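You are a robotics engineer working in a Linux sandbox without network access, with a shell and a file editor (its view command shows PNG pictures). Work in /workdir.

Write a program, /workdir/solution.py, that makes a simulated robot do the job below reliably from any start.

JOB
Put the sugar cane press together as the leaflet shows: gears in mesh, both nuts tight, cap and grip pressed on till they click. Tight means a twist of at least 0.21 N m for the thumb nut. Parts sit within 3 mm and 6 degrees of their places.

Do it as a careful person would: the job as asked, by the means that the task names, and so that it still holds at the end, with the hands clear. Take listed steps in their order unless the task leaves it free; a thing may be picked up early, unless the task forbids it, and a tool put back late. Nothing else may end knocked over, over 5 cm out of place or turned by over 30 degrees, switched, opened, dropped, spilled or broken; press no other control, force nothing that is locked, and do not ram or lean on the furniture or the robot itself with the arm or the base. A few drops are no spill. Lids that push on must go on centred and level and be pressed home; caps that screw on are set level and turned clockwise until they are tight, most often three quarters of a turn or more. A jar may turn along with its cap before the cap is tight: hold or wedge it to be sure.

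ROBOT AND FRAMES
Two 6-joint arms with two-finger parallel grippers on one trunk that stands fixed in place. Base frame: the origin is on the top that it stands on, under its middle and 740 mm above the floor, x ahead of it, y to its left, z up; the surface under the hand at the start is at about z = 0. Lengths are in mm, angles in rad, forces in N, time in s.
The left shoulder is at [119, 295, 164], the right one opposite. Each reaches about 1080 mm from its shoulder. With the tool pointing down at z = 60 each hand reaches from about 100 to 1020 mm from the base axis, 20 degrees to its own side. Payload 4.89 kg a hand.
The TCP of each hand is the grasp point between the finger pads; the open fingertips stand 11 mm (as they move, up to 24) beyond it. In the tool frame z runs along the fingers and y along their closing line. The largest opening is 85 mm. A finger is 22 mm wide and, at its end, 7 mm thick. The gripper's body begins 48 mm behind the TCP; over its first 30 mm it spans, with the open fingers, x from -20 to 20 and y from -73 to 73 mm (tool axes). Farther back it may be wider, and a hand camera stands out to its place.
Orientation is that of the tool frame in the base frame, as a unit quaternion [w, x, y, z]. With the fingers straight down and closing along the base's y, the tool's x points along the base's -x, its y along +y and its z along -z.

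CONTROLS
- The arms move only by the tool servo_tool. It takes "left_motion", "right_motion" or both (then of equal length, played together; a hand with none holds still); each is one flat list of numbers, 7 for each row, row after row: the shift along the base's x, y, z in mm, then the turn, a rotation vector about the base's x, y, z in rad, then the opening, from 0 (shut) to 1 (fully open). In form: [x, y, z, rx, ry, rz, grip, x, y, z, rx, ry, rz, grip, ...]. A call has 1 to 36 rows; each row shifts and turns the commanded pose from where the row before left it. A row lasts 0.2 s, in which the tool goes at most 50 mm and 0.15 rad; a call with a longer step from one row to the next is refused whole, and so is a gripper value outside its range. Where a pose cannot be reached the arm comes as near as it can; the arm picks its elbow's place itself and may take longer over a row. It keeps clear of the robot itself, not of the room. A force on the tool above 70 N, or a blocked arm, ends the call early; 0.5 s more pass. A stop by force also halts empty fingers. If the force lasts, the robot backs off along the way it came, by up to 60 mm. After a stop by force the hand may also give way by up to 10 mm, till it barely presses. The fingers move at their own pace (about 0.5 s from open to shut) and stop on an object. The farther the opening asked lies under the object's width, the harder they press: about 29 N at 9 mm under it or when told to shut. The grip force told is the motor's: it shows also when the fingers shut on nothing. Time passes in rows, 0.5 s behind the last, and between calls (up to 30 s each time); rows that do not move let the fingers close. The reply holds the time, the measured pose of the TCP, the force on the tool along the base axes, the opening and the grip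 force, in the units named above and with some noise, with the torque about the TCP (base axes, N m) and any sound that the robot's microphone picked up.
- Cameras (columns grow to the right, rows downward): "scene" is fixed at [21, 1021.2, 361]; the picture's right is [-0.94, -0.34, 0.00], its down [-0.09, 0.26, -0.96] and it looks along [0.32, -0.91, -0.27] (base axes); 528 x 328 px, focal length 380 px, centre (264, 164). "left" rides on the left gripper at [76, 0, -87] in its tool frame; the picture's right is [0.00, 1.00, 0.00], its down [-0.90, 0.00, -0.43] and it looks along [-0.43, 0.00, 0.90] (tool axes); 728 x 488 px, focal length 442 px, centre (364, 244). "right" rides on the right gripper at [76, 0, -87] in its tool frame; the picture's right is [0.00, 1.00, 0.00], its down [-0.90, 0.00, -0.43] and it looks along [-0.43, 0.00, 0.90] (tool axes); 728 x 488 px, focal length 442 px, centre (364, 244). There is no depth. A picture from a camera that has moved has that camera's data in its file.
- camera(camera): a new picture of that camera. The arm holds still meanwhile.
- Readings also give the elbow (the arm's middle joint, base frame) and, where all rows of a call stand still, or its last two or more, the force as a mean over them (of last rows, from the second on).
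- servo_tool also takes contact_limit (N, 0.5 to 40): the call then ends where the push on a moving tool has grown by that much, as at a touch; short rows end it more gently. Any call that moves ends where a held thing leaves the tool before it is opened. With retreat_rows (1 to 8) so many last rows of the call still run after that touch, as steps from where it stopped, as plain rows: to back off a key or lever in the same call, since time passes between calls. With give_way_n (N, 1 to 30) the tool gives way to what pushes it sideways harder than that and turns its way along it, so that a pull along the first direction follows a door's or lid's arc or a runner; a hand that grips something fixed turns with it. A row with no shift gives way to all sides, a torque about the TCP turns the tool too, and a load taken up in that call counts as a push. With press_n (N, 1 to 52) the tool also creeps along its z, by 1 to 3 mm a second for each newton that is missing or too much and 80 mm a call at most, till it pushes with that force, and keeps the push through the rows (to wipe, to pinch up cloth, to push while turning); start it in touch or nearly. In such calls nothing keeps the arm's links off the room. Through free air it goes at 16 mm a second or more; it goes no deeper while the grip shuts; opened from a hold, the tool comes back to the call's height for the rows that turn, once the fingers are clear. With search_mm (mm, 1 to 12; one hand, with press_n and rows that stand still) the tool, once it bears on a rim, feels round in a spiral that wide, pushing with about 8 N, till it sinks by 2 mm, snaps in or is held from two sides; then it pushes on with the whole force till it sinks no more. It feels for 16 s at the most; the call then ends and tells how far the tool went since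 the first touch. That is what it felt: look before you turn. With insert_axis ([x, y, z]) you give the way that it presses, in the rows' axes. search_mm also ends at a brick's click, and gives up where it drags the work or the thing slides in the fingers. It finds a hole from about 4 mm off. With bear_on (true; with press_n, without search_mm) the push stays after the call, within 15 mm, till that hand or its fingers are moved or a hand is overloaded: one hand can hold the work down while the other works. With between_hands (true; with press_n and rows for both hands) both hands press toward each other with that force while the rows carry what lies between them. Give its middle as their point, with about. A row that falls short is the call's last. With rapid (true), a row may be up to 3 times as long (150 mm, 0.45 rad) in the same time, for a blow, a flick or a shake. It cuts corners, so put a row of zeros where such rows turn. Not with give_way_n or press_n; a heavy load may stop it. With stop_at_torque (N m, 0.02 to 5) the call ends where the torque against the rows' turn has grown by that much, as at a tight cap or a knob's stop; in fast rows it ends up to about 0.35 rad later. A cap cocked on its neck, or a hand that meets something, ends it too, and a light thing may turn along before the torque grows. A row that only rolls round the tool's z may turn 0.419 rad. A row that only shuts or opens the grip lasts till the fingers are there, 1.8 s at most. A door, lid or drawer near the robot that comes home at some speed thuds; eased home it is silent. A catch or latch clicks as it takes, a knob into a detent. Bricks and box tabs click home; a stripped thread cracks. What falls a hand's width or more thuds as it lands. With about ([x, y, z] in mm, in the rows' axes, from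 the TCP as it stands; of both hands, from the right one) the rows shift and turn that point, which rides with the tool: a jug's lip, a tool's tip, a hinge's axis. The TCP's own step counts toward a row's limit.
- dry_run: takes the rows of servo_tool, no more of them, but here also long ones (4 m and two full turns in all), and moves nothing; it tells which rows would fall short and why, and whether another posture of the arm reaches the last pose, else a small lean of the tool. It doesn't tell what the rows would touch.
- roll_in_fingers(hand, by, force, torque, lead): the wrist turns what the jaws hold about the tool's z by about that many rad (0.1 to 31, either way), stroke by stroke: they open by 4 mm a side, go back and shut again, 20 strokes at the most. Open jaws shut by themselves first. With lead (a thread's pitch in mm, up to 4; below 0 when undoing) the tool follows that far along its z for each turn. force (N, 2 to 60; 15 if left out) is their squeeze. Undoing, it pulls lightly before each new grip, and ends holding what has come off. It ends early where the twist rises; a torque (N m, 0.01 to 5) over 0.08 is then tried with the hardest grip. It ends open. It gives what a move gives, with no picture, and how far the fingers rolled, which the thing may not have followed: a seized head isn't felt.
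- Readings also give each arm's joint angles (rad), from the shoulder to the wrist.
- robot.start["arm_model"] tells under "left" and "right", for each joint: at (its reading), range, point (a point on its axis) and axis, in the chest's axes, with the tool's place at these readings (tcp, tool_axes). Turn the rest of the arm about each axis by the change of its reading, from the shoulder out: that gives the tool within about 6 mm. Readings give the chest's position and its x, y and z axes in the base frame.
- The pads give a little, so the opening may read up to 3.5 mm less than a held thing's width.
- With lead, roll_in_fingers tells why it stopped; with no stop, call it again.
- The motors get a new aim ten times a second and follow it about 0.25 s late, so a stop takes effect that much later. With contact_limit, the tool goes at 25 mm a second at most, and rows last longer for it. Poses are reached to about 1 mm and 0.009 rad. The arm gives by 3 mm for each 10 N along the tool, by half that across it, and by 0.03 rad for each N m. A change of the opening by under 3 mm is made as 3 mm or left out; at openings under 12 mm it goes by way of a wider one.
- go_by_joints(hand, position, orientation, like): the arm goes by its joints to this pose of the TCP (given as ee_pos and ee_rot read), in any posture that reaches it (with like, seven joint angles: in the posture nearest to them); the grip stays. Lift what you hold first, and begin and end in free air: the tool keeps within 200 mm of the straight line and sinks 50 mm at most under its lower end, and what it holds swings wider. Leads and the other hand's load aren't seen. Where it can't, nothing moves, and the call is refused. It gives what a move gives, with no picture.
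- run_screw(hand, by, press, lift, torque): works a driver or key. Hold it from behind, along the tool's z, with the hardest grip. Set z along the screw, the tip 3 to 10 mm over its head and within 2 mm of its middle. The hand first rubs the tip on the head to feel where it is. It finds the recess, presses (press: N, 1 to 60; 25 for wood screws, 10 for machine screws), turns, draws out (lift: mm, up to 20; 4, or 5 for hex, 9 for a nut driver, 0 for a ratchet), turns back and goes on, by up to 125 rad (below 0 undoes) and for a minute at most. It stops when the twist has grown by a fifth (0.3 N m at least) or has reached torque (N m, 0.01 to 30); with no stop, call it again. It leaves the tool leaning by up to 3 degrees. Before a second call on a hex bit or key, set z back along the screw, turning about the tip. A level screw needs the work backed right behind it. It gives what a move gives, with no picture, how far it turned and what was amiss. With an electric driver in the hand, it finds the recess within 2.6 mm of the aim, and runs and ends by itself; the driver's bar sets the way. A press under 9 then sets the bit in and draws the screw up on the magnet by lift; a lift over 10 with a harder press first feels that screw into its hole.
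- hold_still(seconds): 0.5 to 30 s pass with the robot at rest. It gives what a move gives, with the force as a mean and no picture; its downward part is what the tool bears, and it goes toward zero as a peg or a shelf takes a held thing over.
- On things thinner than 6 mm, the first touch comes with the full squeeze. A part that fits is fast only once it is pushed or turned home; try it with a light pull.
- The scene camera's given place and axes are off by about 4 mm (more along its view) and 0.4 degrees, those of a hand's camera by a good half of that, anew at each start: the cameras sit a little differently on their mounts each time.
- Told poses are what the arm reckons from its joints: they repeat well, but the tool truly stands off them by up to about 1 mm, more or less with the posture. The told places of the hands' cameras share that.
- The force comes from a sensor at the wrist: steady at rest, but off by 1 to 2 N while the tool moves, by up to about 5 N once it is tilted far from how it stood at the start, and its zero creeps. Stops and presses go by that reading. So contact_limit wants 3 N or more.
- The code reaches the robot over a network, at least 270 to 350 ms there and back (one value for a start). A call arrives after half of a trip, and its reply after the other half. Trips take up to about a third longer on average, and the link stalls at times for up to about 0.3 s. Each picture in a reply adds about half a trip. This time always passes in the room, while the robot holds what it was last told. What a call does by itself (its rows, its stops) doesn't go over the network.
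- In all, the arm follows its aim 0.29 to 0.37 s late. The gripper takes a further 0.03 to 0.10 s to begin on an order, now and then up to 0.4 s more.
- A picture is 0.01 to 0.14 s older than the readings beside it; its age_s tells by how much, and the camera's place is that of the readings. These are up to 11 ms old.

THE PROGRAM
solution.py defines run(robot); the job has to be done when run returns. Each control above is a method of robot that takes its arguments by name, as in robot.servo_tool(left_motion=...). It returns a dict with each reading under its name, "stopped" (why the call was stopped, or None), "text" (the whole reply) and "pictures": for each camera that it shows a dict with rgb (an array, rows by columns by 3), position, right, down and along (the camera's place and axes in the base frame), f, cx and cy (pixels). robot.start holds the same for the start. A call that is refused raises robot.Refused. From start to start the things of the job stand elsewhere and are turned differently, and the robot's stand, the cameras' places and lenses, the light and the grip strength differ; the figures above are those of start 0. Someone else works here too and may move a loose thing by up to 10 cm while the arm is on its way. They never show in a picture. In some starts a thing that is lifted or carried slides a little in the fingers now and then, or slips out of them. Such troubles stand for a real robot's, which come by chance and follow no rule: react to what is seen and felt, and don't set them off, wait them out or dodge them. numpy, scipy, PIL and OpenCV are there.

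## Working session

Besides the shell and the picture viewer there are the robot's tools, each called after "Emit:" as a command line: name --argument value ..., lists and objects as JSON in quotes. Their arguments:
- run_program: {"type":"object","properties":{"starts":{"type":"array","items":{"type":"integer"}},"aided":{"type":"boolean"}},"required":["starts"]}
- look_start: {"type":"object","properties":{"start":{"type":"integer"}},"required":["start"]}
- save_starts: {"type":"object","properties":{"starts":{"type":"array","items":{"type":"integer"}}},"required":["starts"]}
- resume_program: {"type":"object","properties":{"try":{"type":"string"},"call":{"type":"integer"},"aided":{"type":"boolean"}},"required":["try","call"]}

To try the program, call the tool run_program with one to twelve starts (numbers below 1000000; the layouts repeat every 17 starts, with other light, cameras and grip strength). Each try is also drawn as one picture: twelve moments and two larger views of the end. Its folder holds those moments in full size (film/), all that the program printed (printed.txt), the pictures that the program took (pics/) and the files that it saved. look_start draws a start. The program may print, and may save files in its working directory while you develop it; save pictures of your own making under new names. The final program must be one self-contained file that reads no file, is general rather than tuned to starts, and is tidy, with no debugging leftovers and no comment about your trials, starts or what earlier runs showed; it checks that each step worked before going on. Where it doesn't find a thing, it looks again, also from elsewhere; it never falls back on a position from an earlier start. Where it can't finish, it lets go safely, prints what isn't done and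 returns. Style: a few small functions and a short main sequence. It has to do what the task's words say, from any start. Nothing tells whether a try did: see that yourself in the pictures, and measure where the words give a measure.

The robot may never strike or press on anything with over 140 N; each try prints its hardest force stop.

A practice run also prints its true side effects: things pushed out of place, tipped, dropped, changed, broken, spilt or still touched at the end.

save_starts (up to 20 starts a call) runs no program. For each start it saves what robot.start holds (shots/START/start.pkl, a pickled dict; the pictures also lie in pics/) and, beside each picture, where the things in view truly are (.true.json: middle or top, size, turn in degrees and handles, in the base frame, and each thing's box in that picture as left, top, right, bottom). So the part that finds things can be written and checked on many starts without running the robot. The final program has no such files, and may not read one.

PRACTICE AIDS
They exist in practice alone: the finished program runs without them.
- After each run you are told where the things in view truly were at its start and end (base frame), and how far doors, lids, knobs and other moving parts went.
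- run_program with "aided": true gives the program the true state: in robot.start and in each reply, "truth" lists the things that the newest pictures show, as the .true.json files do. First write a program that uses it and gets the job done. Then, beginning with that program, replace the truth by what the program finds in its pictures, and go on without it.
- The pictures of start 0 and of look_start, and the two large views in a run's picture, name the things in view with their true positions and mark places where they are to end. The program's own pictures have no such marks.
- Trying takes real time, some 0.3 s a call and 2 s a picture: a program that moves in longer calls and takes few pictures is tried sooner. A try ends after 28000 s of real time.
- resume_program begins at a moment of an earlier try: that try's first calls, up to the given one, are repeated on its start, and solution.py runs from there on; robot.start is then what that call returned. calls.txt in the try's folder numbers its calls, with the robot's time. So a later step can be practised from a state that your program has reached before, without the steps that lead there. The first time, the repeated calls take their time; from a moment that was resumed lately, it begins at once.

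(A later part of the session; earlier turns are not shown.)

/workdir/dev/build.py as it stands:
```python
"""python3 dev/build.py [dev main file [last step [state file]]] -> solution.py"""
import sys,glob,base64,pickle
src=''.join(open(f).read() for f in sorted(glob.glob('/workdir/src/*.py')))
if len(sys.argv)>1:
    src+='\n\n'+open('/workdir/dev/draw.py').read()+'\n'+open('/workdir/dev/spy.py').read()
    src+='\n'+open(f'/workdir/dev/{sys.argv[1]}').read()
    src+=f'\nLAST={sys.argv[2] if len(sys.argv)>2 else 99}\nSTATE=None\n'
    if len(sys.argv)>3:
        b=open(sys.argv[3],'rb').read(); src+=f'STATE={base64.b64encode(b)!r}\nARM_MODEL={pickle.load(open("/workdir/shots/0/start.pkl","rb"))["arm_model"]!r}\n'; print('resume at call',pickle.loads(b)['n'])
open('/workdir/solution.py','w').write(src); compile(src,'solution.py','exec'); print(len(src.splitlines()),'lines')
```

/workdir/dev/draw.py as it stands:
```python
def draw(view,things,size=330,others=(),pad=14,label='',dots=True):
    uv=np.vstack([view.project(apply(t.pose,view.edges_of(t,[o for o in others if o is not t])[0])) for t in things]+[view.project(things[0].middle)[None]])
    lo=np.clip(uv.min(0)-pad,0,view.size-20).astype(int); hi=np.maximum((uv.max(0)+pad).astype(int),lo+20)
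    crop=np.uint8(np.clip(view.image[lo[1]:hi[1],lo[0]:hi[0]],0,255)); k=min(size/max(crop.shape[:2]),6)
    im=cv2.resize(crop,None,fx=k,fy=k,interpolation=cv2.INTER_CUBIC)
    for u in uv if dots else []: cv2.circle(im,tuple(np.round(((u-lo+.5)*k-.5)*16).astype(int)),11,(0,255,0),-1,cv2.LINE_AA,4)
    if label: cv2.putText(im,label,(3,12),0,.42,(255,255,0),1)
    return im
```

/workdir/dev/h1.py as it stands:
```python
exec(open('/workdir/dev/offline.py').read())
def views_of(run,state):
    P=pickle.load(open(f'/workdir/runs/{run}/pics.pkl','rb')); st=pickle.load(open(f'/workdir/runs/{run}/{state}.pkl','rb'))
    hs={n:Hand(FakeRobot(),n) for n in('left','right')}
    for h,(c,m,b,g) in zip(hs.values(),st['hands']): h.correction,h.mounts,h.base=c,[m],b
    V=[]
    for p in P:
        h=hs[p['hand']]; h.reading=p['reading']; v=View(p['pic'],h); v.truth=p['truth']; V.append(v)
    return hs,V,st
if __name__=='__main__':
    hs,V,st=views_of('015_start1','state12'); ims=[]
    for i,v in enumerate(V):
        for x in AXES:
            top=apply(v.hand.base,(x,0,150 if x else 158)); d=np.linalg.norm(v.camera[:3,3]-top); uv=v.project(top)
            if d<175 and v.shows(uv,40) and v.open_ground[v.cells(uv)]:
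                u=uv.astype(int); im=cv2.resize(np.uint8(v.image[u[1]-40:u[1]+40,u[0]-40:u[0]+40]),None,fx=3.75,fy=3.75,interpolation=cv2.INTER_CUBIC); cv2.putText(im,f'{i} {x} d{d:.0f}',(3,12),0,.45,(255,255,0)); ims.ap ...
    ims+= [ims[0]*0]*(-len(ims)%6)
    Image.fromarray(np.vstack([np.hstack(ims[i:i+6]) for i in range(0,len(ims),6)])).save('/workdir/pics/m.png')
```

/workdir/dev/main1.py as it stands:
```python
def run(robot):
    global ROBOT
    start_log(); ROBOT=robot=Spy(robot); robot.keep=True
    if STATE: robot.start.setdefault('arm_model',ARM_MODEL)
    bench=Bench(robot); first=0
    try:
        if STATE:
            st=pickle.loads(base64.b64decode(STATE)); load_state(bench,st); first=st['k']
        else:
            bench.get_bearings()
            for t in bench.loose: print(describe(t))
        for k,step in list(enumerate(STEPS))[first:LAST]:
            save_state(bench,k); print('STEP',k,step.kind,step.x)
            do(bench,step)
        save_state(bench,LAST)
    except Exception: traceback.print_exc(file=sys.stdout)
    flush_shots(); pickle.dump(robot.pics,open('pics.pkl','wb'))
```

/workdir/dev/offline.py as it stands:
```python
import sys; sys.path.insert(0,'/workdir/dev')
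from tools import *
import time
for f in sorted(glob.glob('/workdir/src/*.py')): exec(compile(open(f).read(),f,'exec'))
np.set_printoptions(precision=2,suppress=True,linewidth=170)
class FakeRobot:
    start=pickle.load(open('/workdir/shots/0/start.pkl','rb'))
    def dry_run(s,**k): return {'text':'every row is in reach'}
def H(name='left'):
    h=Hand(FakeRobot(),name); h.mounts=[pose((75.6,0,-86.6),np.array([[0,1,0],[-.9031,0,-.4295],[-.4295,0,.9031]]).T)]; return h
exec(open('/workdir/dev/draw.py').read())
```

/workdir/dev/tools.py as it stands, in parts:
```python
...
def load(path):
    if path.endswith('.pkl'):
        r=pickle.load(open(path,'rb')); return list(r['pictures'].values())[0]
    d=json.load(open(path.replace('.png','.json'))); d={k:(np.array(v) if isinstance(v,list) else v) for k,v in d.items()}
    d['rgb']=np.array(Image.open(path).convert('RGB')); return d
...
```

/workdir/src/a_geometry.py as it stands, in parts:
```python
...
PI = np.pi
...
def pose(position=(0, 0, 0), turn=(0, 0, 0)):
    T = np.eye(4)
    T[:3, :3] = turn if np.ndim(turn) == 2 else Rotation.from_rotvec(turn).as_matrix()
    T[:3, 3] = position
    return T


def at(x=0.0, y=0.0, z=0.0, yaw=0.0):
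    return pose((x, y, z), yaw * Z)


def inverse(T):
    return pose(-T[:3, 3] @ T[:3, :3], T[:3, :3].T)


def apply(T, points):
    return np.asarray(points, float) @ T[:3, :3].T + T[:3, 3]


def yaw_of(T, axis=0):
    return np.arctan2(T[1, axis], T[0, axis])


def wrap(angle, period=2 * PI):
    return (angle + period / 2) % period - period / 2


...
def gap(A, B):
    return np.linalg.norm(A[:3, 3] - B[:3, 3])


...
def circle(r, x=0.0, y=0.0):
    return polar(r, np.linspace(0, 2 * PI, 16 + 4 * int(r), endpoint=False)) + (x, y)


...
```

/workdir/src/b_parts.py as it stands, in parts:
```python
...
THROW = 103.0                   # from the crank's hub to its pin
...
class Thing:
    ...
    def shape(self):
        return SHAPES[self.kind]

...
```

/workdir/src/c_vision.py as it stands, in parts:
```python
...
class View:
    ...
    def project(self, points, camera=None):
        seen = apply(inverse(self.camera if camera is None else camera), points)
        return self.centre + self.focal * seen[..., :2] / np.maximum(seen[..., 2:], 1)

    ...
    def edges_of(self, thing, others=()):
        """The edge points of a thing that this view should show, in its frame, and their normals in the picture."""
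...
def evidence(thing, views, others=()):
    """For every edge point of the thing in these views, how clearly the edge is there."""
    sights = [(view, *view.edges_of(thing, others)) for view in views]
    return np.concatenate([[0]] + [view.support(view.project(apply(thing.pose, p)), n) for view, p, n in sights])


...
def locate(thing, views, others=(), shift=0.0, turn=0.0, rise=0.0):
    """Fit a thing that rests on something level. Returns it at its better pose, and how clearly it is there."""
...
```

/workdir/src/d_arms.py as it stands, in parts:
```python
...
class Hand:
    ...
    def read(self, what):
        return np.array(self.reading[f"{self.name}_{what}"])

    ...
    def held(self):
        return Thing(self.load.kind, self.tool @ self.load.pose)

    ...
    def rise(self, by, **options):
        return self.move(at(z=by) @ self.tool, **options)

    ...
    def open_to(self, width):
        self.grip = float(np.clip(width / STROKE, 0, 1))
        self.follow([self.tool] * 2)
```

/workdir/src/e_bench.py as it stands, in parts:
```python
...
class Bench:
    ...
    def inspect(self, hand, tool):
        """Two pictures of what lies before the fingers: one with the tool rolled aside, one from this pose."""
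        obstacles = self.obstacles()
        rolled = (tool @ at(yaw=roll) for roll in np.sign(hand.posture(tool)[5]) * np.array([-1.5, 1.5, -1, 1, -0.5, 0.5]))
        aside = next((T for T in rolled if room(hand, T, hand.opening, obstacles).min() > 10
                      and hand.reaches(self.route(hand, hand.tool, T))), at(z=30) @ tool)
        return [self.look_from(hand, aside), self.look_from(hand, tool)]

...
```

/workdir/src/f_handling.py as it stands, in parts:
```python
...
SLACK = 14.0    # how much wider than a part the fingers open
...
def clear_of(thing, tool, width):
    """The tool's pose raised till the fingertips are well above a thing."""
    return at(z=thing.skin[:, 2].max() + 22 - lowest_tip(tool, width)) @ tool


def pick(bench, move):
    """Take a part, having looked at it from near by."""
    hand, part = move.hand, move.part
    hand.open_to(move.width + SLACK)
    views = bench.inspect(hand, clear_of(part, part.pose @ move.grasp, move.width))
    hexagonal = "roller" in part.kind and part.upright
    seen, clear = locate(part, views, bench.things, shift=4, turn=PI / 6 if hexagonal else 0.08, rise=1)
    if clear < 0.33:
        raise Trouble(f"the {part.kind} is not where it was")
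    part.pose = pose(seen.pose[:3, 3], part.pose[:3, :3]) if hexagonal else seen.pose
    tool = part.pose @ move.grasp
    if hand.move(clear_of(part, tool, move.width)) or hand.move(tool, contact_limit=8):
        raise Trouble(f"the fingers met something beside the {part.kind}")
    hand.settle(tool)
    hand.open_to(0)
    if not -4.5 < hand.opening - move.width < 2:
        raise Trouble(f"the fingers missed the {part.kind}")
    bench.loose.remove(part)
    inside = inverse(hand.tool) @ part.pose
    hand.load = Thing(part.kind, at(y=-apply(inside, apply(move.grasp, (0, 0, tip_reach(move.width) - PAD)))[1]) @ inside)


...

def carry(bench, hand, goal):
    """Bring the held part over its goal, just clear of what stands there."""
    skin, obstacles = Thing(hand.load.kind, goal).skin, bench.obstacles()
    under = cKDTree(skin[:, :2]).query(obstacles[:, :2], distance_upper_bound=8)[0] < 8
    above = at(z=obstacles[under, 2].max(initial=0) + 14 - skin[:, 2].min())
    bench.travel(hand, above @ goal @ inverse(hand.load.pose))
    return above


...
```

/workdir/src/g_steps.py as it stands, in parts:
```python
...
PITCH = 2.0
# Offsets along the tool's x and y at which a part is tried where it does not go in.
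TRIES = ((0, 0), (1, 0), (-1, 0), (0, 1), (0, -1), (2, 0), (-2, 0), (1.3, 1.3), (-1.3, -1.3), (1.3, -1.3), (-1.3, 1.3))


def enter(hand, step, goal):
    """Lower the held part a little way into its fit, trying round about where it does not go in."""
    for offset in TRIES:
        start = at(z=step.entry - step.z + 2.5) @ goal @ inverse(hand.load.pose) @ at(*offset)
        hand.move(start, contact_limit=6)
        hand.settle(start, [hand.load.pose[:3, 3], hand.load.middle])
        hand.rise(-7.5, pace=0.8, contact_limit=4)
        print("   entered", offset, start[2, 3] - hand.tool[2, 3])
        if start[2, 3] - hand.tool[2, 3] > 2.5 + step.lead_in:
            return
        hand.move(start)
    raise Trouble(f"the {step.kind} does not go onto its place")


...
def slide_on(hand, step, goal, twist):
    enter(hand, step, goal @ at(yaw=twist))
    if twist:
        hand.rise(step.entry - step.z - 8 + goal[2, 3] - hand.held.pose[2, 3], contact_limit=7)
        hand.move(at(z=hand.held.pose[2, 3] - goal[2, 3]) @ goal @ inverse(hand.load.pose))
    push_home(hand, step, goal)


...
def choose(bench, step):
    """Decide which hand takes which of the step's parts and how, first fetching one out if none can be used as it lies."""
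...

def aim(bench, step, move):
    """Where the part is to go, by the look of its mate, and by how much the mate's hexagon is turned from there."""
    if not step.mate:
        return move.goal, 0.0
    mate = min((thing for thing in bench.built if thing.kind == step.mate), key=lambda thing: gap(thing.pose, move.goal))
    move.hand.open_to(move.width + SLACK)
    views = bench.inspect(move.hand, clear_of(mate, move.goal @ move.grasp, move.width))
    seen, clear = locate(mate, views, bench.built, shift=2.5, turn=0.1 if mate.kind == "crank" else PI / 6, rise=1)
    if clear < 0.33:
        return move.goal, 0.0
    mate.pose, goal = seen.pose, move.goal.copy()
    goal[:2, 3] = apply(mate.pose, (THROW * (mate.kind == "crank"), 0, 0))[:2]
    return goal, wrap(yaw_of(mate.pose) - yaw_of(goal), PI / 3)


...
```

Emit:
resume_program --try "016_start1" --call 483 --aided true

```text
start 1: the program ran to its end; ended at 1569 s after 79 calls; force stops 0; side effects: cp gear1 is still touched; picture: runs/017_start1/film.png
truly, at the start (base frame, mm): juice pan middle [372.0, -337.0, 8.0], turned 2.0 degrees; side roller middle [407.0, 462.0, 58.0], turned 68.0 degrees; drive roller middle [541.0, -191.0, 67.0], turned 145.0 degrees; side roller middle [578.0, 261.0, 58.0], turned 145.0 degrees; spacer tube middle [413.0, 269.0, 52.0], turned -87.0 degrees; spacer tube middle [416.0, 209.0, 52.0], turned -87.0 degrees; top plate middle [550.0, -395.0, 5.0], turned -82.0 degrees; bronze bushing middle [455.0, -253.0, 7.0], turned 133.0 degrees; bronze bushing middle [363.0, -252.0, 7.0], turned -85.0 degrees; bronze bushing middle [155.0, -338.0, 7.0], turned -147.0 degrees; gear wheel middle [510.0, -77.0, 7.0], turned -97.0 degrees; press crank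 middle [201.0, -196.0, 20.0], turned 30.0 degrees; thumb nut middle [472.0, 76.0, 7.0], turned 131.0 degrees; thumb nut middle [456.0, -169.0, 7.0], turned 174.0 degrees; crank grip middle [359.0, -481.0, 13.0], turned 177.0 degrees; shaft cap middle [464.0, 28.0, 8.0], turned -166.0 degrees
truly, at the end (base frame, mm): juice pan middle [363.0, -50.0, 38.0], turned -90.0 degrees; side roller middle [380.0, -2.0, 90.0], turned -7.0 degrees; drive roller middle [380.0, -50.0, 99.0], turned -171.0 degrees; side roller middle [380.0, -98.0, 90.0], turned 55.0 degrees; spacer tube middle [380.0, 67.0, 74.0], turned -57.0 degrees; spacer tube middle [380.0, -168.0, 74.0], turned -117.0 degrees; top plate middle [380.0, -50.0, 124.0], turned 90.0 degrees; bronze bushing middle [380.0, -2.0, 126.0], turned -137.0 degrees; bronze bushing middle [380.0, -50.0, 126.0], turned -102.0 degrees; gear wheel middle [382.0, -1.0, 158.0], turned 144.0 degrees; bronze bushing middle [380.0, -98.0, 126.0], turned -73.0 degrees; gear wheel middle [510.0, -77.0, 7.0], turned -97.0 degrees; press crank middle [201.0, -196.0, 20.0], turned 30.0 degrees; thumb nut middle [380.0, 68.0, 138.0], turned 57.0 degrees; thumb nut middle [380.0, -168.0, 138.0], turned 30.0 degrees; crank grip middle [359.0, -481.0, 13.0], turned 177.0 degrees
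```

```bash
cd /workdir; cat runs/017_start1/log.txt | grep -v "dry_run" | cut -c1-260
```

```text
== state 14 at call 483 t=1422.4
STEP 14 gear -48
  #485 plan left gear mid [230.67 174.6    7.  ] yaw -17.3 tilt 0.0 from [298.92  -0.96  23.28   0.    -0.    -0.46] room [ 30.    30.   114.37] to [380.    -2.71 155.31] [ 0.   -0.    0.38] room [19.21 30.   99.04]
  #491 locate[aim] side roller mid [380.29  -2.52  89.15] yaw -66.1 tilt 0.0 moved [0.29 0.19 0.12] clear 0.63 true [380.0, -2.0, 90.0] yaw -7.0 tilt 0
  #497 locate[pick] gear mid [230.52 173.88   5.85] yaw -17.4 tilt 0.0 moved [-0.15 -0.72 -1.15] clear 0.54 true [230.0, 174.0, 7.0] yaw -167.0 tilt 0
  #508 align[check_load] gear mid [379.63  -1.17 169.28] yaw -65.9 tilt 0.8 true [380.0, -1.0, 170.0] yaw 144.0 tilt 0
   still 0.53 sunk 0.54 by 0.4 shifted 0.57 [ 0.74  0.   -0.69] [-0.   -1.16 -0.  ]
   #515 t=1489.0 servo_tool left {'contact_limit': 4} pos=[380.5, -2.7, 168.2] F=[-0.5, 0.5, -1.3] M=[-0.16, -0.01, 0.0] open=53.2 | touch | []
   entered (0, 0) 4.683078815249019
   #520 t=1497.8 servo_tool left {'contact_limit': 4} pos=[380.1, -2.3, 168.4] F=[0.1, -0.4, -1.1] M=[-0.07, -0.02, 0.01] open=53.2 | touch | []
   entered (1, 0) 4.479080594457258
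   #529 t=1512.1 servo_tool left {'contact_limit': 4} pos=[380.8, -3.2, 168.1] F=[-0.1, 0.6, -1.3] M=[-0.15, -0.03, -0.01] open=53.2 | touch | []
   entered (-1, 0) 4.787077036040756
   #533 t=1519.1 servo_tool left {'contact_limit': 4} pos=[381.2, -2.6, 169.7] F=[0.2, 0.4, -1.5] M=[-0.11, 0.01, 0.01] open=53.2 | touch | []
   entered (0, 1) 3.1831627778856557
   #537 t=1526.3 servo_tool left {'contact_limit': 4} pos=[379.8, -3.6, 168.3] F=[0.3, 0.7, -1.1] M=[-0.11, -0.04, 0.0] open=53.2 | touch | []
   entered (0, -1) 4.582994852612359
   #540 t=1531.7 servo_tool left {'contact_limit': 4} pos=[379.0, -1.1, 169.5] F=[-0.1, 0.2, -1.5] M=[-0.09, -0.04, -0.02] open=53.2 | touch | []
   entered (2, 0) 3.3750823736655207
   #544 t=1538.5 servo_tool left {'contact_limit': 4} pos=[381.5, -4.3, 169.5] F=[0.1, 0.3, -1.5] M=[-0.1, -0.02, 0.0] open=53.2 | touch | []
   entered (-2, 0) 3.391075256832494
   #548 t=1545.4 servo_tool left {'contact_limit': 4} pos=[381.2, -1.2, 169.7] F=[0.2, 0.6, -1.3] M=[-0.15, -0.01, -0.01] open=53.2 | touch | []
   entered (1.3, 1.3) 3.1779902796473607
   #551 t=1550.8 servo_tool left {'contact_limit': 4} pos=[380.2, -4.7, 169.5] F=[-0.3, 0.1, -1.3] M=[-0.09, -0.07, -0.02] open=53.2 | touch | []
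   entered (-1.3, -1.3) 3.388167350850665
   #555 t=1557.9 servo_tool left {'contact_limit': 4} pos=[378.7, -2.0, 169.5] F=[-0.1, 0.5, -1.6] M=[-0.13, -0.05, -0.01] open=53.2 | touch | []
   entered (1.3, -1.3) 3.3777719767921326
   #561 t=1567.9 servo_tool left {'contact_limit': 4} pos=[382.8, -2.8, 169.6] F=[0.2, 0.3, -1.2] M=[-0.11, 0.0, -0.01] open=53.2 | touch | []
   entered (-1.3, 1.3) 3.2883856537058875
gear: the gear does not go onto its place
Traceback (most recent call last):
  File "solution.py", line 1274, in run
    do(bench,step)
    ~~^^^^^^^^^^^^
  File "solution.py", line 1170, in do
    if hand.load: raise Trouble("dev stop")
                  ^^^^^^^^^^^^^^^^^^^^^^^^^
<run_path>.Trouble: dev stop
```

```bash
cd /workdir && cat > dev/h3.py <<'E'
__name__='x'; exec(open('/workdir/dev/h1.py').read())
hs,V,st=views_of('017_start1','state14'); ims=[]
for yaw in (-17.4,12.6):
    t=Thing('gear',at(230.52,173.88,-1.15,np.radians(yaw))); t,c=locate(t,V[2:4],shift=1,turn=.02,rise=1); print(yaw,c,evidence(t,V[2:4]).sum(),[evidence(t,[v]).mean() for v in V[2:4]])
    ims+=[draw(v,[t],450,pad=6)[:400,:440] for v in V[2:4]]
H_=min(i.shape[0] for i in ims); W_=min(i.shape[1] for i in ims); ims=[i[:H_,:W_] for i in ims]
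Image.fromarray(np.vstack([np.hstack(ims[i:i+2]) for i in (0,2)])).save('/workdir/pics/m.png')
E
python3 dev/h3.py
```

```text
-17.4 0.5419928907235408 463.4039215686274 [np.float64(0.5456282279811692), np.float64(0.5370712219313954)]
12.6 0.559961381973657 477.6470588235294 [np.float64(0.5597330773801362), np.float64(0.558874279123414)]
```

View /workdir/pics/m.png

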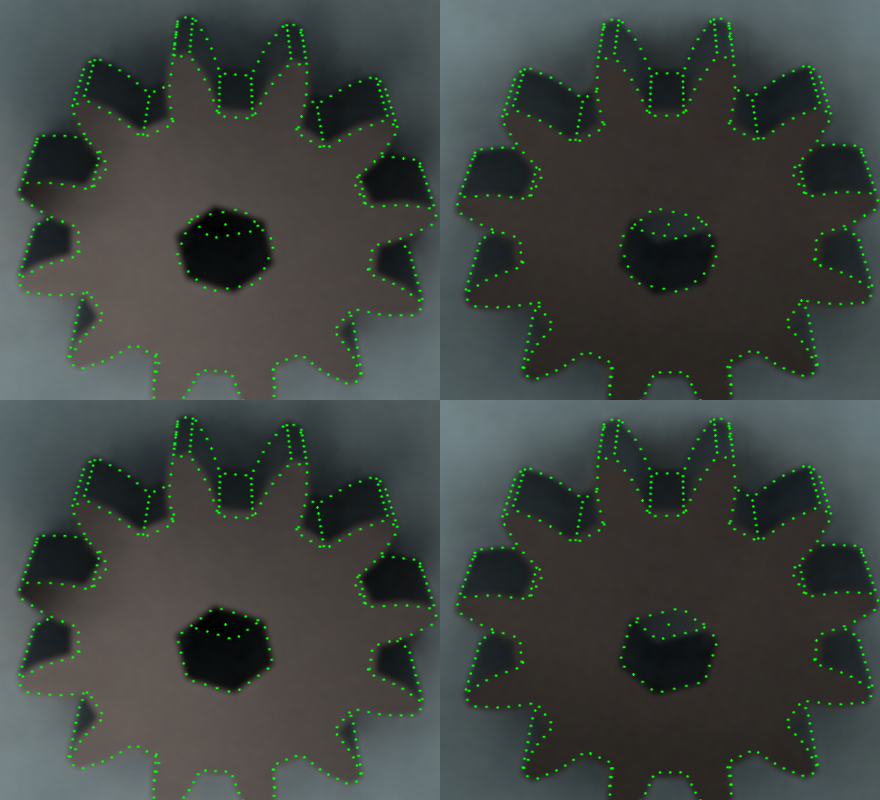

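```bash
cd /workdir && python3 - <<'E'
p='/workdir/src/f_handling.py'; s=open(p).read()
s=s.replace('''    part.pose = pose(seen.pose[:3, 3], part.pose[:3, :3]) if hexagonal else seen.pose
''','''    spin = at(yaw=yaw_of(seen.pose) - yaw_of(part.pose) if hexagonal else 0.0)
    if part.kind == "gear":
        spin = max((at(), at(yaw=PI / 6)), key=lambda T: evidence(Thing("gear", seen.pose @ T), views).sum())
        seen.pose = seen.pose @ spin
    part.pose, move.grasp, move.goal = seen.pose, inverse(spin) @ move.grasp, move.goal @ spin
''')
open(p,'w').write(s)
p='/workdir/src/g_steps.py'; s=open(p).read()
s=s.replace('''# Offsets along the tool's x and y at which a part is tried where it does not go in.
TRIES = ((0, 0), (1, 0), (-1, 0), (0, 1), (0, -1), (2, 0), (-2, 0), (1.3, 1.3), (-1.3, -1.3), (1.3, -1.3), (-1.3, 1.3))
''','''# Where a part does not go in, it is tried turned (hexagons only) and shifted along the tool's x and y.
TURNS = (0.38, -0.38)
SHIFTS = ((1, 0), (-1, 0), (0, 1), (0, -1), (2, 0), (-2, 0), (1.3, 1.3), (-1.3, -1.3), (1.3, -1.3), (-1.3, 1.3))
''')
s=s.replace('''    for offset in TRIES:
        start = at(z=step.entry - step.z + 2.5) @ goal @ inverse(hand.load.pose) @ at(*offset)
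''','''    tries = [(0, 0, 0)] + [(turn, 0, 0) for turn in TURNS if step.kind in ("gear", "crank")] + [(0, *xy) for xy in SHIFTS]
    for turn, x, y in tries:
        offset = turn, x, y
        start = goal @ at(z=step.entry - step.z + 2.5, yaw=turn) @ inverse(hand.load.pose) @ at(x, y)
''')
a=s.index('def aim('); b=s.index('    carry(bench, hand, goal')
s=s[:a]+'''def see_mate(bench, step, move):
    """The pose of the shaft or pin onto which the part goes."""
    mate = min((thing for thing in bench.built if thing.kind == step.mate), key=lambda thing: gap(thing.pose, move.goal))
    move.hand.open_to(move.width + SLACK)
    views = bench.inspect(move.hand, clear_of(mate, move.goal @ move.grasp, move.width))
    seen, clear = locate(mate, views, bench.built, shift=2.5, turn=0.1 if mate.kind == "crank" else PI / 6, rise=1)
    if clear > 0.33:
        mate.pose = seen.pose
    return mate.pose @ at(THROW * (mate.kind == "crank"))


def install(bench, step):
    move = choose(bench, step)
    hand = move.hand
    mate = see_mate(bench, step, move) if step.mate else None
    pick(bench, move)
    goal, twist = move.goal, 0.0
    if step.mate:
        goal[:2, 3], twist = mate[:2, 3], wrap(yaw_of(mate) - yaw_of(goal), PI / 3)
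'''+s[b:]
s=s.replace('''        hand.rise(step.entry - step.z - 8 + goal[2, 3] - hand.held.pose[2, 3], contact_limit=7)
''','''        hand.rise(step.entry - step.z - 7.5 + goal[2, 3] - hand.held.pose[2, 3], contact_limit=7)
''')
open(p,'w').write(s)
E
python3 dev/build.py main1.py 20 runs/016_start1/state14.pkl
```

```text
resume at call 483
1288 lines
```

Emit:
resume_program --try "016_start1" --call 483 --aided true

```text
start 1: the program ran to its end; ended at 1871 s after 218 calls; force stops 0; side effects: cp crank is still touched; picture: runs/018_start1/film.png
truly, at the start (base frame, mm): juice pan middle [372.0, -337.0, 8.0], turned 2.0 degrees; side roller middle [407.0, 462.0, 58.0], turned 68.0 degrees; drive roller middle [541.0, -191.0, 67.0], turned 145.0 degrees; side roller middle [578.0, 261.0, 58.0], turned 145.0 degrees; spacer tube middle [413.0, 269.0, 52.0], turned -87.0 degrees; spacer tube middle [416.0, 209.0, 52.0], turned -87.0 degrees; top plate middle [550.0, -395.0, 5.0], turned -82.0 degrees; bronze bushing middle [455.0, -253.0, 7.0], turned 133.0 degrees; bronze bushing middle [363.0, -252.0, 7.0], turned -85.0 degrees; bronze bushing middle [155.0, -338.0, 7.0], turned -147.0 degrees; gear wheel middle [510.0, -77.0, 7.0], turned -97.0 degrees; press crank middle [201.0, -196.0, 20.0], turned 30.0 degrees; thumb nut middle [472.0, 76.0, 7.0], turned 131.0 degrees; thumb nut middle [456.0, -169.0, 7.0], turned 174.0 degrees; crank grip middle [359.0, -481.0, 13.0], turned 177.0 degrees; shaft cap middle [464.0, 28.0, 8.0], turned -166.0 degrees
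truly, at the end (base frame, mm): juice pan middle [363.0, -50.0, 38.0], turned -90.0 degrees; side roller middle [380.0, -2.0, 90.0], turned 7.0 degrees; drive roller middle [380.0, -50.0, 99.0], turned -158.0 degrees; side roller middle [380.0, -98.0, 90.0], turned 67.0 degrees; spacer tube middle [380.0, 67.0, 74.0], turned -57.0 degrees; spacer tube middle [380.0, -168.0, 74.0], turned -117.0 degrees; top plate middle [380.0, -50.0, 124.0], turned 90.0 degrees; gear wheel middle [381.0, -50.0, 140.0], turned 29.0 degrees; gear wheel middle [380.0, -2.0, 140.0], turned 134.0 degrees; gear wheel middle [380.0, -98.0, 140.0], turned -105.0 degrees; press crank middle [385.0, -103.0, 174.0], turned -87.0 degrees; thumb nut middle [380.0, 68.0, 138.0], turned 57.0 degrees; thumb nut middle [380.0, -168.0, 138.0], turned 30.0 degrees; crank grip middle [359.0, -481.0, 13.0], turned 177.0 degrees; shaft cap middle [464.0, 28.0, 8.0], turned -166.0 degrees; leaflet middle [714.0, -50.0, 133.0], turned -90.0 degrees
```

```bash
cd /workdir; cat runs/018_start1/log.txt | grep -v "dry_run" | cut -c1-260
```

```text
== state 14 at call 483 t=1422.4
STEP 14 gear -48
  #485 plan left gear mid [230.67 174.6    7.  ] yaw -17.3 tilt 0.0 from [298.92  -0.96  23.28   0.    -0.    -0.46] room [ 30.    30.   114.37] to [380.    -2.71 155.31] [ 0.   -0.    0.38] room [19.21 30.   99.04]
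  #491 locate[see_mate] side roller mid [380.6   -2.18  88.95] yaw -66.6 tilt 0.0 moved [ 0.6   0.53 -0.08] clear 0.60 true [380.0, -2.0, 90.0] yaw -7.0 tilt 0
  #497 locate[pick] gear mid [230.51 173.94   5.33] yaw -17.4 tilt 0.0 moved [-0.16 -0.65 -1.67] clear 0.52 true [230.0, 174.0, 7.0] yaw -167.0 tilt 0
  #504 align[check_load] gear mid [380.72  -1.41 169.07] yaw -66.5 tilt 1.4 true [381.0, -1.0, 169.0] yaw 114.0 tilt 0
   still 0.56 sunk 0.58 by -0.4 shifted 0.61 [ 0.65 -0.   -1.42] [ 0.   -1.31  0.  ]
   entered (0, 0, 0) 6.897829755236586
   #511 t=1486.2 servo_tool left {'contact_limit': 7} pos=[380.4, -1.7, 155.4] F=[0.3, -0.1, -1.5] M=[-0.2, 0.03, -0.01] open=53.2 | touch | []
   above seat [-0.16  0.08  0.  ]
  #514 locate[install] gear mid [380.02  -1.87 140.04] yaw -45.7 tilt 0.0 moved [-0.57  0.31  1.01] clear 0.59 true [380.0, -2.0, 140.0] yaw 134.0 tilt 0
== state 15 at call 514 t=1490.3
STEP 15 gear 48
  #515 plan left gear mid [510.23 -77.     7.  ] yaw -7.4 tilt 0.0 from [670.61  -0.83  23.28   0.    -0.     0.28] room [30.   29.93 63.89] to [379.88 -98.71 155.31] [ 0.   -0.    0.25] room [19.21 30.   99.87]
  #521 locate[see_mate] side roller mid [380.22 -98.06  89.16] yaw -64.6 tilt 0.0 moved [0.34 0.65 0.13] clear 0.60 true [380.0, -98.0, 90.0] yaw 55.0 tilt 0
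  #527 locate[pick] gear mid [510.45 -78.45   5.75] yaw -7.2 tilt 0.0 moved [ 0.22 -1.45 -1.25] clear 0.54 true [510.0, -77.0, 7.0] yaw -97.0 tilt 0
  #533 align[check_load] gear mid [379.79 -96.28 169.35] yaw -4.7 tilt 1.3 true [380.0, -97.0, 169.0] yaw -125.0 tilt 0
   still 0.50 sunk 0.54 by 0.4 shifted 0.61 [ 1.34 -0.   -1.31] [-0.   -1.59 -0.  ]
   entered (0, 0, 0) 8.083774970814574
   above seat [ 0.3  -0.19 -0.28]
  #541 locate[install] gear mid [380.12 -98.23 139.62] yaw 14.8 tilt 0.0 moved [-0.1  -0.17  0.59] clear 0.58 true [380.0, -98.0, 140.0] yaw -105.0 tilt 0
== state 16 at call 541 t=1545.9
STEP 16 gear 0
  plan: none ['gear mid [197.46 337.8    7.  ] yaw -5.4 tilt 0.0']
  #542 plan left gear mid [197.46 337.8    7.  ] yaw -5.4 tilt 0.0 from [286.12  -0.46  25.62  -0.47   0.17   0.34] room [ 30.  30. 138.] to [231.59 119.07  25.62] [-0.13  0.48  0.43] room [30.   30.   66.59]
  #548 locate[pick] gear mid [197.42 337.71   6.12] yaw -5.5 tilt 0.0 moved [-0.04 -0.09 -0.88] clear 0.52 true [197.0, 338.0, 7.0] yaw 114.0 tilt 0
  #555 align[check_load] gear mid [230.5  125.74  24.51] yaw -59.6 tilt 3.7 true [230.0, 125.0, 22.0] yaw 60.0 tilt 0
   still 0.28 sunk 0.31 by 1.2 shifted 0.53 [ 2.41  0.01 -2.65] [ 0.   -3.66  0.  ]
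   #557 t=1582.7 servo_tool left {'contact_limit': 4} pos=[232.2, 117.5, 25.8] F=[-0.4, 0.7, -2.5] M=[-0.11, -0.02, -0.02] open=53.7 | touch | []
  #560 plan left gear mid [230. 125.   7.] yaw -60.0 tilt 0.0 from [340.48  -1.05  23.28   0.    -0.     0.14] room [30.   30.   92.78] to [379.94 -50.71 155.31] [ 0.   -0.    0.57] room [13.92 30.   92.15]
  #566 locate[see_mate] drive roller mid [379.9  -50.43  97.98] yaw 70.8 tilt 0.0 moved [ 0.41 -1.02 -1.2 ] clear 0.53 true [380.0, -50.0, 99.0] yaw -171.0 tilt 0
  #572 locate[pick] gear mid [230.69 125.06   5.71] yaw -60.1 tilt 0.0 moved [ 0.69  0.06 -1.29] clear 0.56 true [230.0, 126.0, 7.0] yaw 60.0 tilt 0
  #577 align[check_load] gear mid [380.74 -49.18 186.91] yaw -109.2 tilt 1.2 true [381.0, -50.0, 187.0] yaw 11.0 tilt 0
   still 0.52 sunk 0.52 by 0.0 shifted 0.60 [ 1.16 -0.   -1.33] [ 0.   -1.17  0.  ]
   entered (0, 0, 0) 8.323143455612296
   above seat [ 0.12 -0.43 -0.22]
  #588 locate[install] gear mid [380.   -49.48 140.19] yaw -90.7 tilt 0.0 moved [0.1  0.95 1.16] clear 0.62 true [380.0, -50.0, 140.0] yaw 30.0 tilt 0
== state 17 at call 588 t=1649.5
STEP 17 crank 0
  plan: none ['crank mid [ 200.83 -196.11   20.  ] yaw 29.4 tilt 0.0']
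  #590 plan right crank mid [ 200.83 -196.11   20.  ] yaw 29.4 tilt 0.0 from [293.68   0.96  28.29  -0.23  -0.13  -0.03] room [ 30.    30.   109.62] to [215.04  99.09  28.29] [-0.13 -0.22 -0.01] room [30.   30.   94.48]
  #596 locate[pick] crank mid [ 200.06 -196.38   20.12] yaw 29.4 tilt 0.0 moved [-0.77 -0.28  0.12] clear 0.71 true [201.0, -196.0, 20.0] yaw 30.0 tilt 0
  #601 align[check_load] crank mid [230.36 127.05  27.68] yaw 60.0 tilt 7.4 true [231.0, 127.0, 28.0] yaw 60.0 tilt 8
   still 0.63 sunk 0.64 by 1.6 shifted 0.73 [-2.38  0.01  5.58] [ 0.    7.34 -0.  ]
   #603 t=1688.2 servo_tool right {'contact_limit': 4} pos=[214.5, 99.0, 27.9] F=[0.8, 1.2, 2.6] M=[-0.08, 0.05, 0.01] open=27.5 | touch | []
  #607 plan left crank mid [230. 125.  20.] yaw 60.0 tilt 0.0 from [358.71  -1.13  26.25   0.     0.    -1.79] room [ 30.    30.   104.26] to [379.92 -66.71 172.28] [-0.   -0.    0.81] room [ 14.14  30.   110.88]
  #613 locate[see_mate] drive roller mid [380.74 -50.02  97.69] yaw 92.4 tilt 0.0 moved [ 0.84  0.41 -0.29] clear 0.52 true [380.0, -50.0, 99.0] yaw -158.0 tilt 0
  #619 locate[pick] crank mid [229.66 123.02  18.48] yaw 60.1 tilt 0.0 moved [-0.34 -1.98 -1.52] clear 0.67 true [230.0, 125.0, 20.0] yaw 60.0 tilt 0
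  #626 align[check_load] crank mid [382.86 -98.44 200.99] yaw -87.4 tilt 1.1 true [383.0, -100.0, 200.0] yaw -87.0 tilt 0
   still 0.68 sunk 0.69 by -0.4 shifted 0.67 [ 0.54  0.   -1.95] [-0.   -0.78  0.  ]
   #634 t=1758.8 servo_tool left {'contact_limit': 4} pos=[381.4, -66.3, 181.4] F=[-0.8, 0.5, -1.5] M=[-0.1, -0.09, -0.01] open=27.5 | touch | []
   entered (0, 0, 0) 3.4489071721855282
   #638 t=1766.1 servo_tool left {'contact_limit': 4} pos=[387.1, -64.8, 181.4] F=[-0.3, 0.3, -1.4] M=[-0.12, -0.02, 0.0] open=27.5 | touch | []
   entered (0.38, 0, 0) 3.4489071721855282
   #646 t=1779.9 servo_tool left {'contact_limit': 4} pos=[375.0, -65.1, 180.9] F=[-0.3, 0.1, -1.8] M=[-0.08, -0.08, -0.02] open=27.5 | touch | []
   entered (-0.38, 0, 0) 3.9489071721855282
   #650 t=1787.3 servo_tool left {'contact_limit': 4} pos=[381.9, -65.3, 182.8] F=[-0.1, 0.4, -1.6] M=[-0.1, -0.01, 0.0] open=27.5 | touch | []
   entered (0, 1, 0) 2.0533713596373673
   #655 t=1795.8 servo_tool left {'contact_limit': 4} pos=[380.6, -67.1, 180.5] F=[-0.2, 0.5, -1.5] M=[-0.18, -0.04, 0.03] open=27.5 | touch | []
   entered (0, -1, 0) 4.344442984733689
   #661 t=1805.4 servo_tool left {'contact_limit': 4} pos=[382.0, -66.1, 182.4] F=[0.1, 0.9, -1.9] M=[-0.14, -0.01, -0.01] open=27.5 | touch | []
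   entered (0, 0, 1) 2.449191311413756
   #668 t=1816.9 servo_tool left {'contact_limit': 4} pos=[380.7, -66.1, 180.7] F=[0.1, -0.4, -1.4] M=[-0.07, 0.0, -0.02] open=27.5 | touch | []
   entered (0, 0, -1) 4.1486230329573175
   #672 t=1823.5 servo_tool left {'contact_limit': 4} pos=[381.3, -64.2, 182.9] F=[0.4, -0.6, -1.7] M=[-0.07, -0.01, -0.01] open=27.5 | touch | []
   entered (0, 2, 0) 1.9578355470892177
   #676 t=1830.8 servo_tool left {'contact_limit': 4} pos=[381.3, -68.0, 180.5] F=[-0.1, 0.8, -1.7] M=[-0.08, 0.02, -0.01] open=27.5 | touch | []
   entered (0, -2, 0) 4.339978797281844
   #680 t=1837.5 servo_tool left {'contact_limit': 4} pos=[382.8, -64.7, 182.5] F=[-0.5, 0.5, -1.9] M=[-0.15, -0.01, 0.0] open=27.5 | touch | []
   entered (0, 1.3, 1.3) 2.3550799968696197
   #686 t=1847.5 servo_tool left {'contact_limit': 4} pos=[379.7, -67.1, 180.5] F=[0.3, 0.5, -1.6] M=[-0.08, 0.01, -0.01] open=27.5 | touch | []
   entered (0, -1.3, -1.3) 4.342734347501448
   #691 t=1855.6 servo_tool left {'contact_limit': 4} pos=[379.8, -65.3, 182.7] F=[0.0, 0.7, -1.8] M=[-0.14, -0.04, -0.01] open=27.5 | touch | []
   entered (0, 1.3, -1.3) 2.154341234876256
   #700 t=1869.6 servo_tool left {'contact_limit': 4} pos=[382.9, -67.5, 181.8] F=[0.0, 1.0, -1.7] M=[-0.11, 0.05, 0.0] open=27.5 | touch | []
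   entered (0, -1.3, 1.3) 3.043473109494812
crank: the crank does not go onto its place
Traceback (most recent call last):
  File "solution.py", line 1280, in run
    do(bench,step)
    ~~^^^^^^^^^^^^
  File "solution.py", line 1176, in do
    if hand.load: raise Trouble("dev stop")
                  ^^^^^^^^^^^^^^^^^^^^^^^^^
<run_path>.Trouble: dev stop
```

```bash
cd /workdir
cat > dev/h3.py <<'E'
__name__='x'; exec(open('/workdir/dev/h1.py').read())
hs,V,st=views_of('018_start1','state17'); ims=[]
print(len(V))
t=Thing('crank',at(0,0,0,np.radians(60.1))); t.pose[:3,3]=np.array([229.66,123.02,18.48])-t.middle
vs=V[-3:-1]
t,c=locate(t,vs,shift=1,turn=.02,rise=1); print(c,t.middle)
def crop(v,t,p,r=45,k=5,dots=True):
    u=v.project(apply(t.pose,p)).astype(int); im=cv2.resize(np.uint8(v.image[u[1]-r:u[1]+r,u[0]-r:u[0]+r]),None,fx=k,fy=k,interpolation=cv2.INTER_CUBIC)
    out=np.zeros((2*r*k,2*r*k,3),np.uint8); out[:im.shape[0],:im.shape[1]]=im
    for q in v.project(apply(t.pose,v.edges_of(t)[0])) if dots else []: cv2.circle(out,tuple(np.round(((q-u+r+.5)*k-.5)*16).astype(int)),16,(0,255,0),-1,cv2.LINE_AA,4)
    return out
for v in vs: ims+=[crop(v,t,(0,0,8),55,4),crop(v,t,(THROW,0,22),55,4)]
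ims+=[cv2.resize(draw(v,[t],440),(440,440)) for v in vs]
Image.fromarray(np.vstack([np.hstack(ims[i:i+3]) for i in (0,3)])).save('/workdir/pics/m.png')
E
python3 dev/h3.py
```

```text
29
0.6737677224736047 [229.65 123.02  18.47]
```

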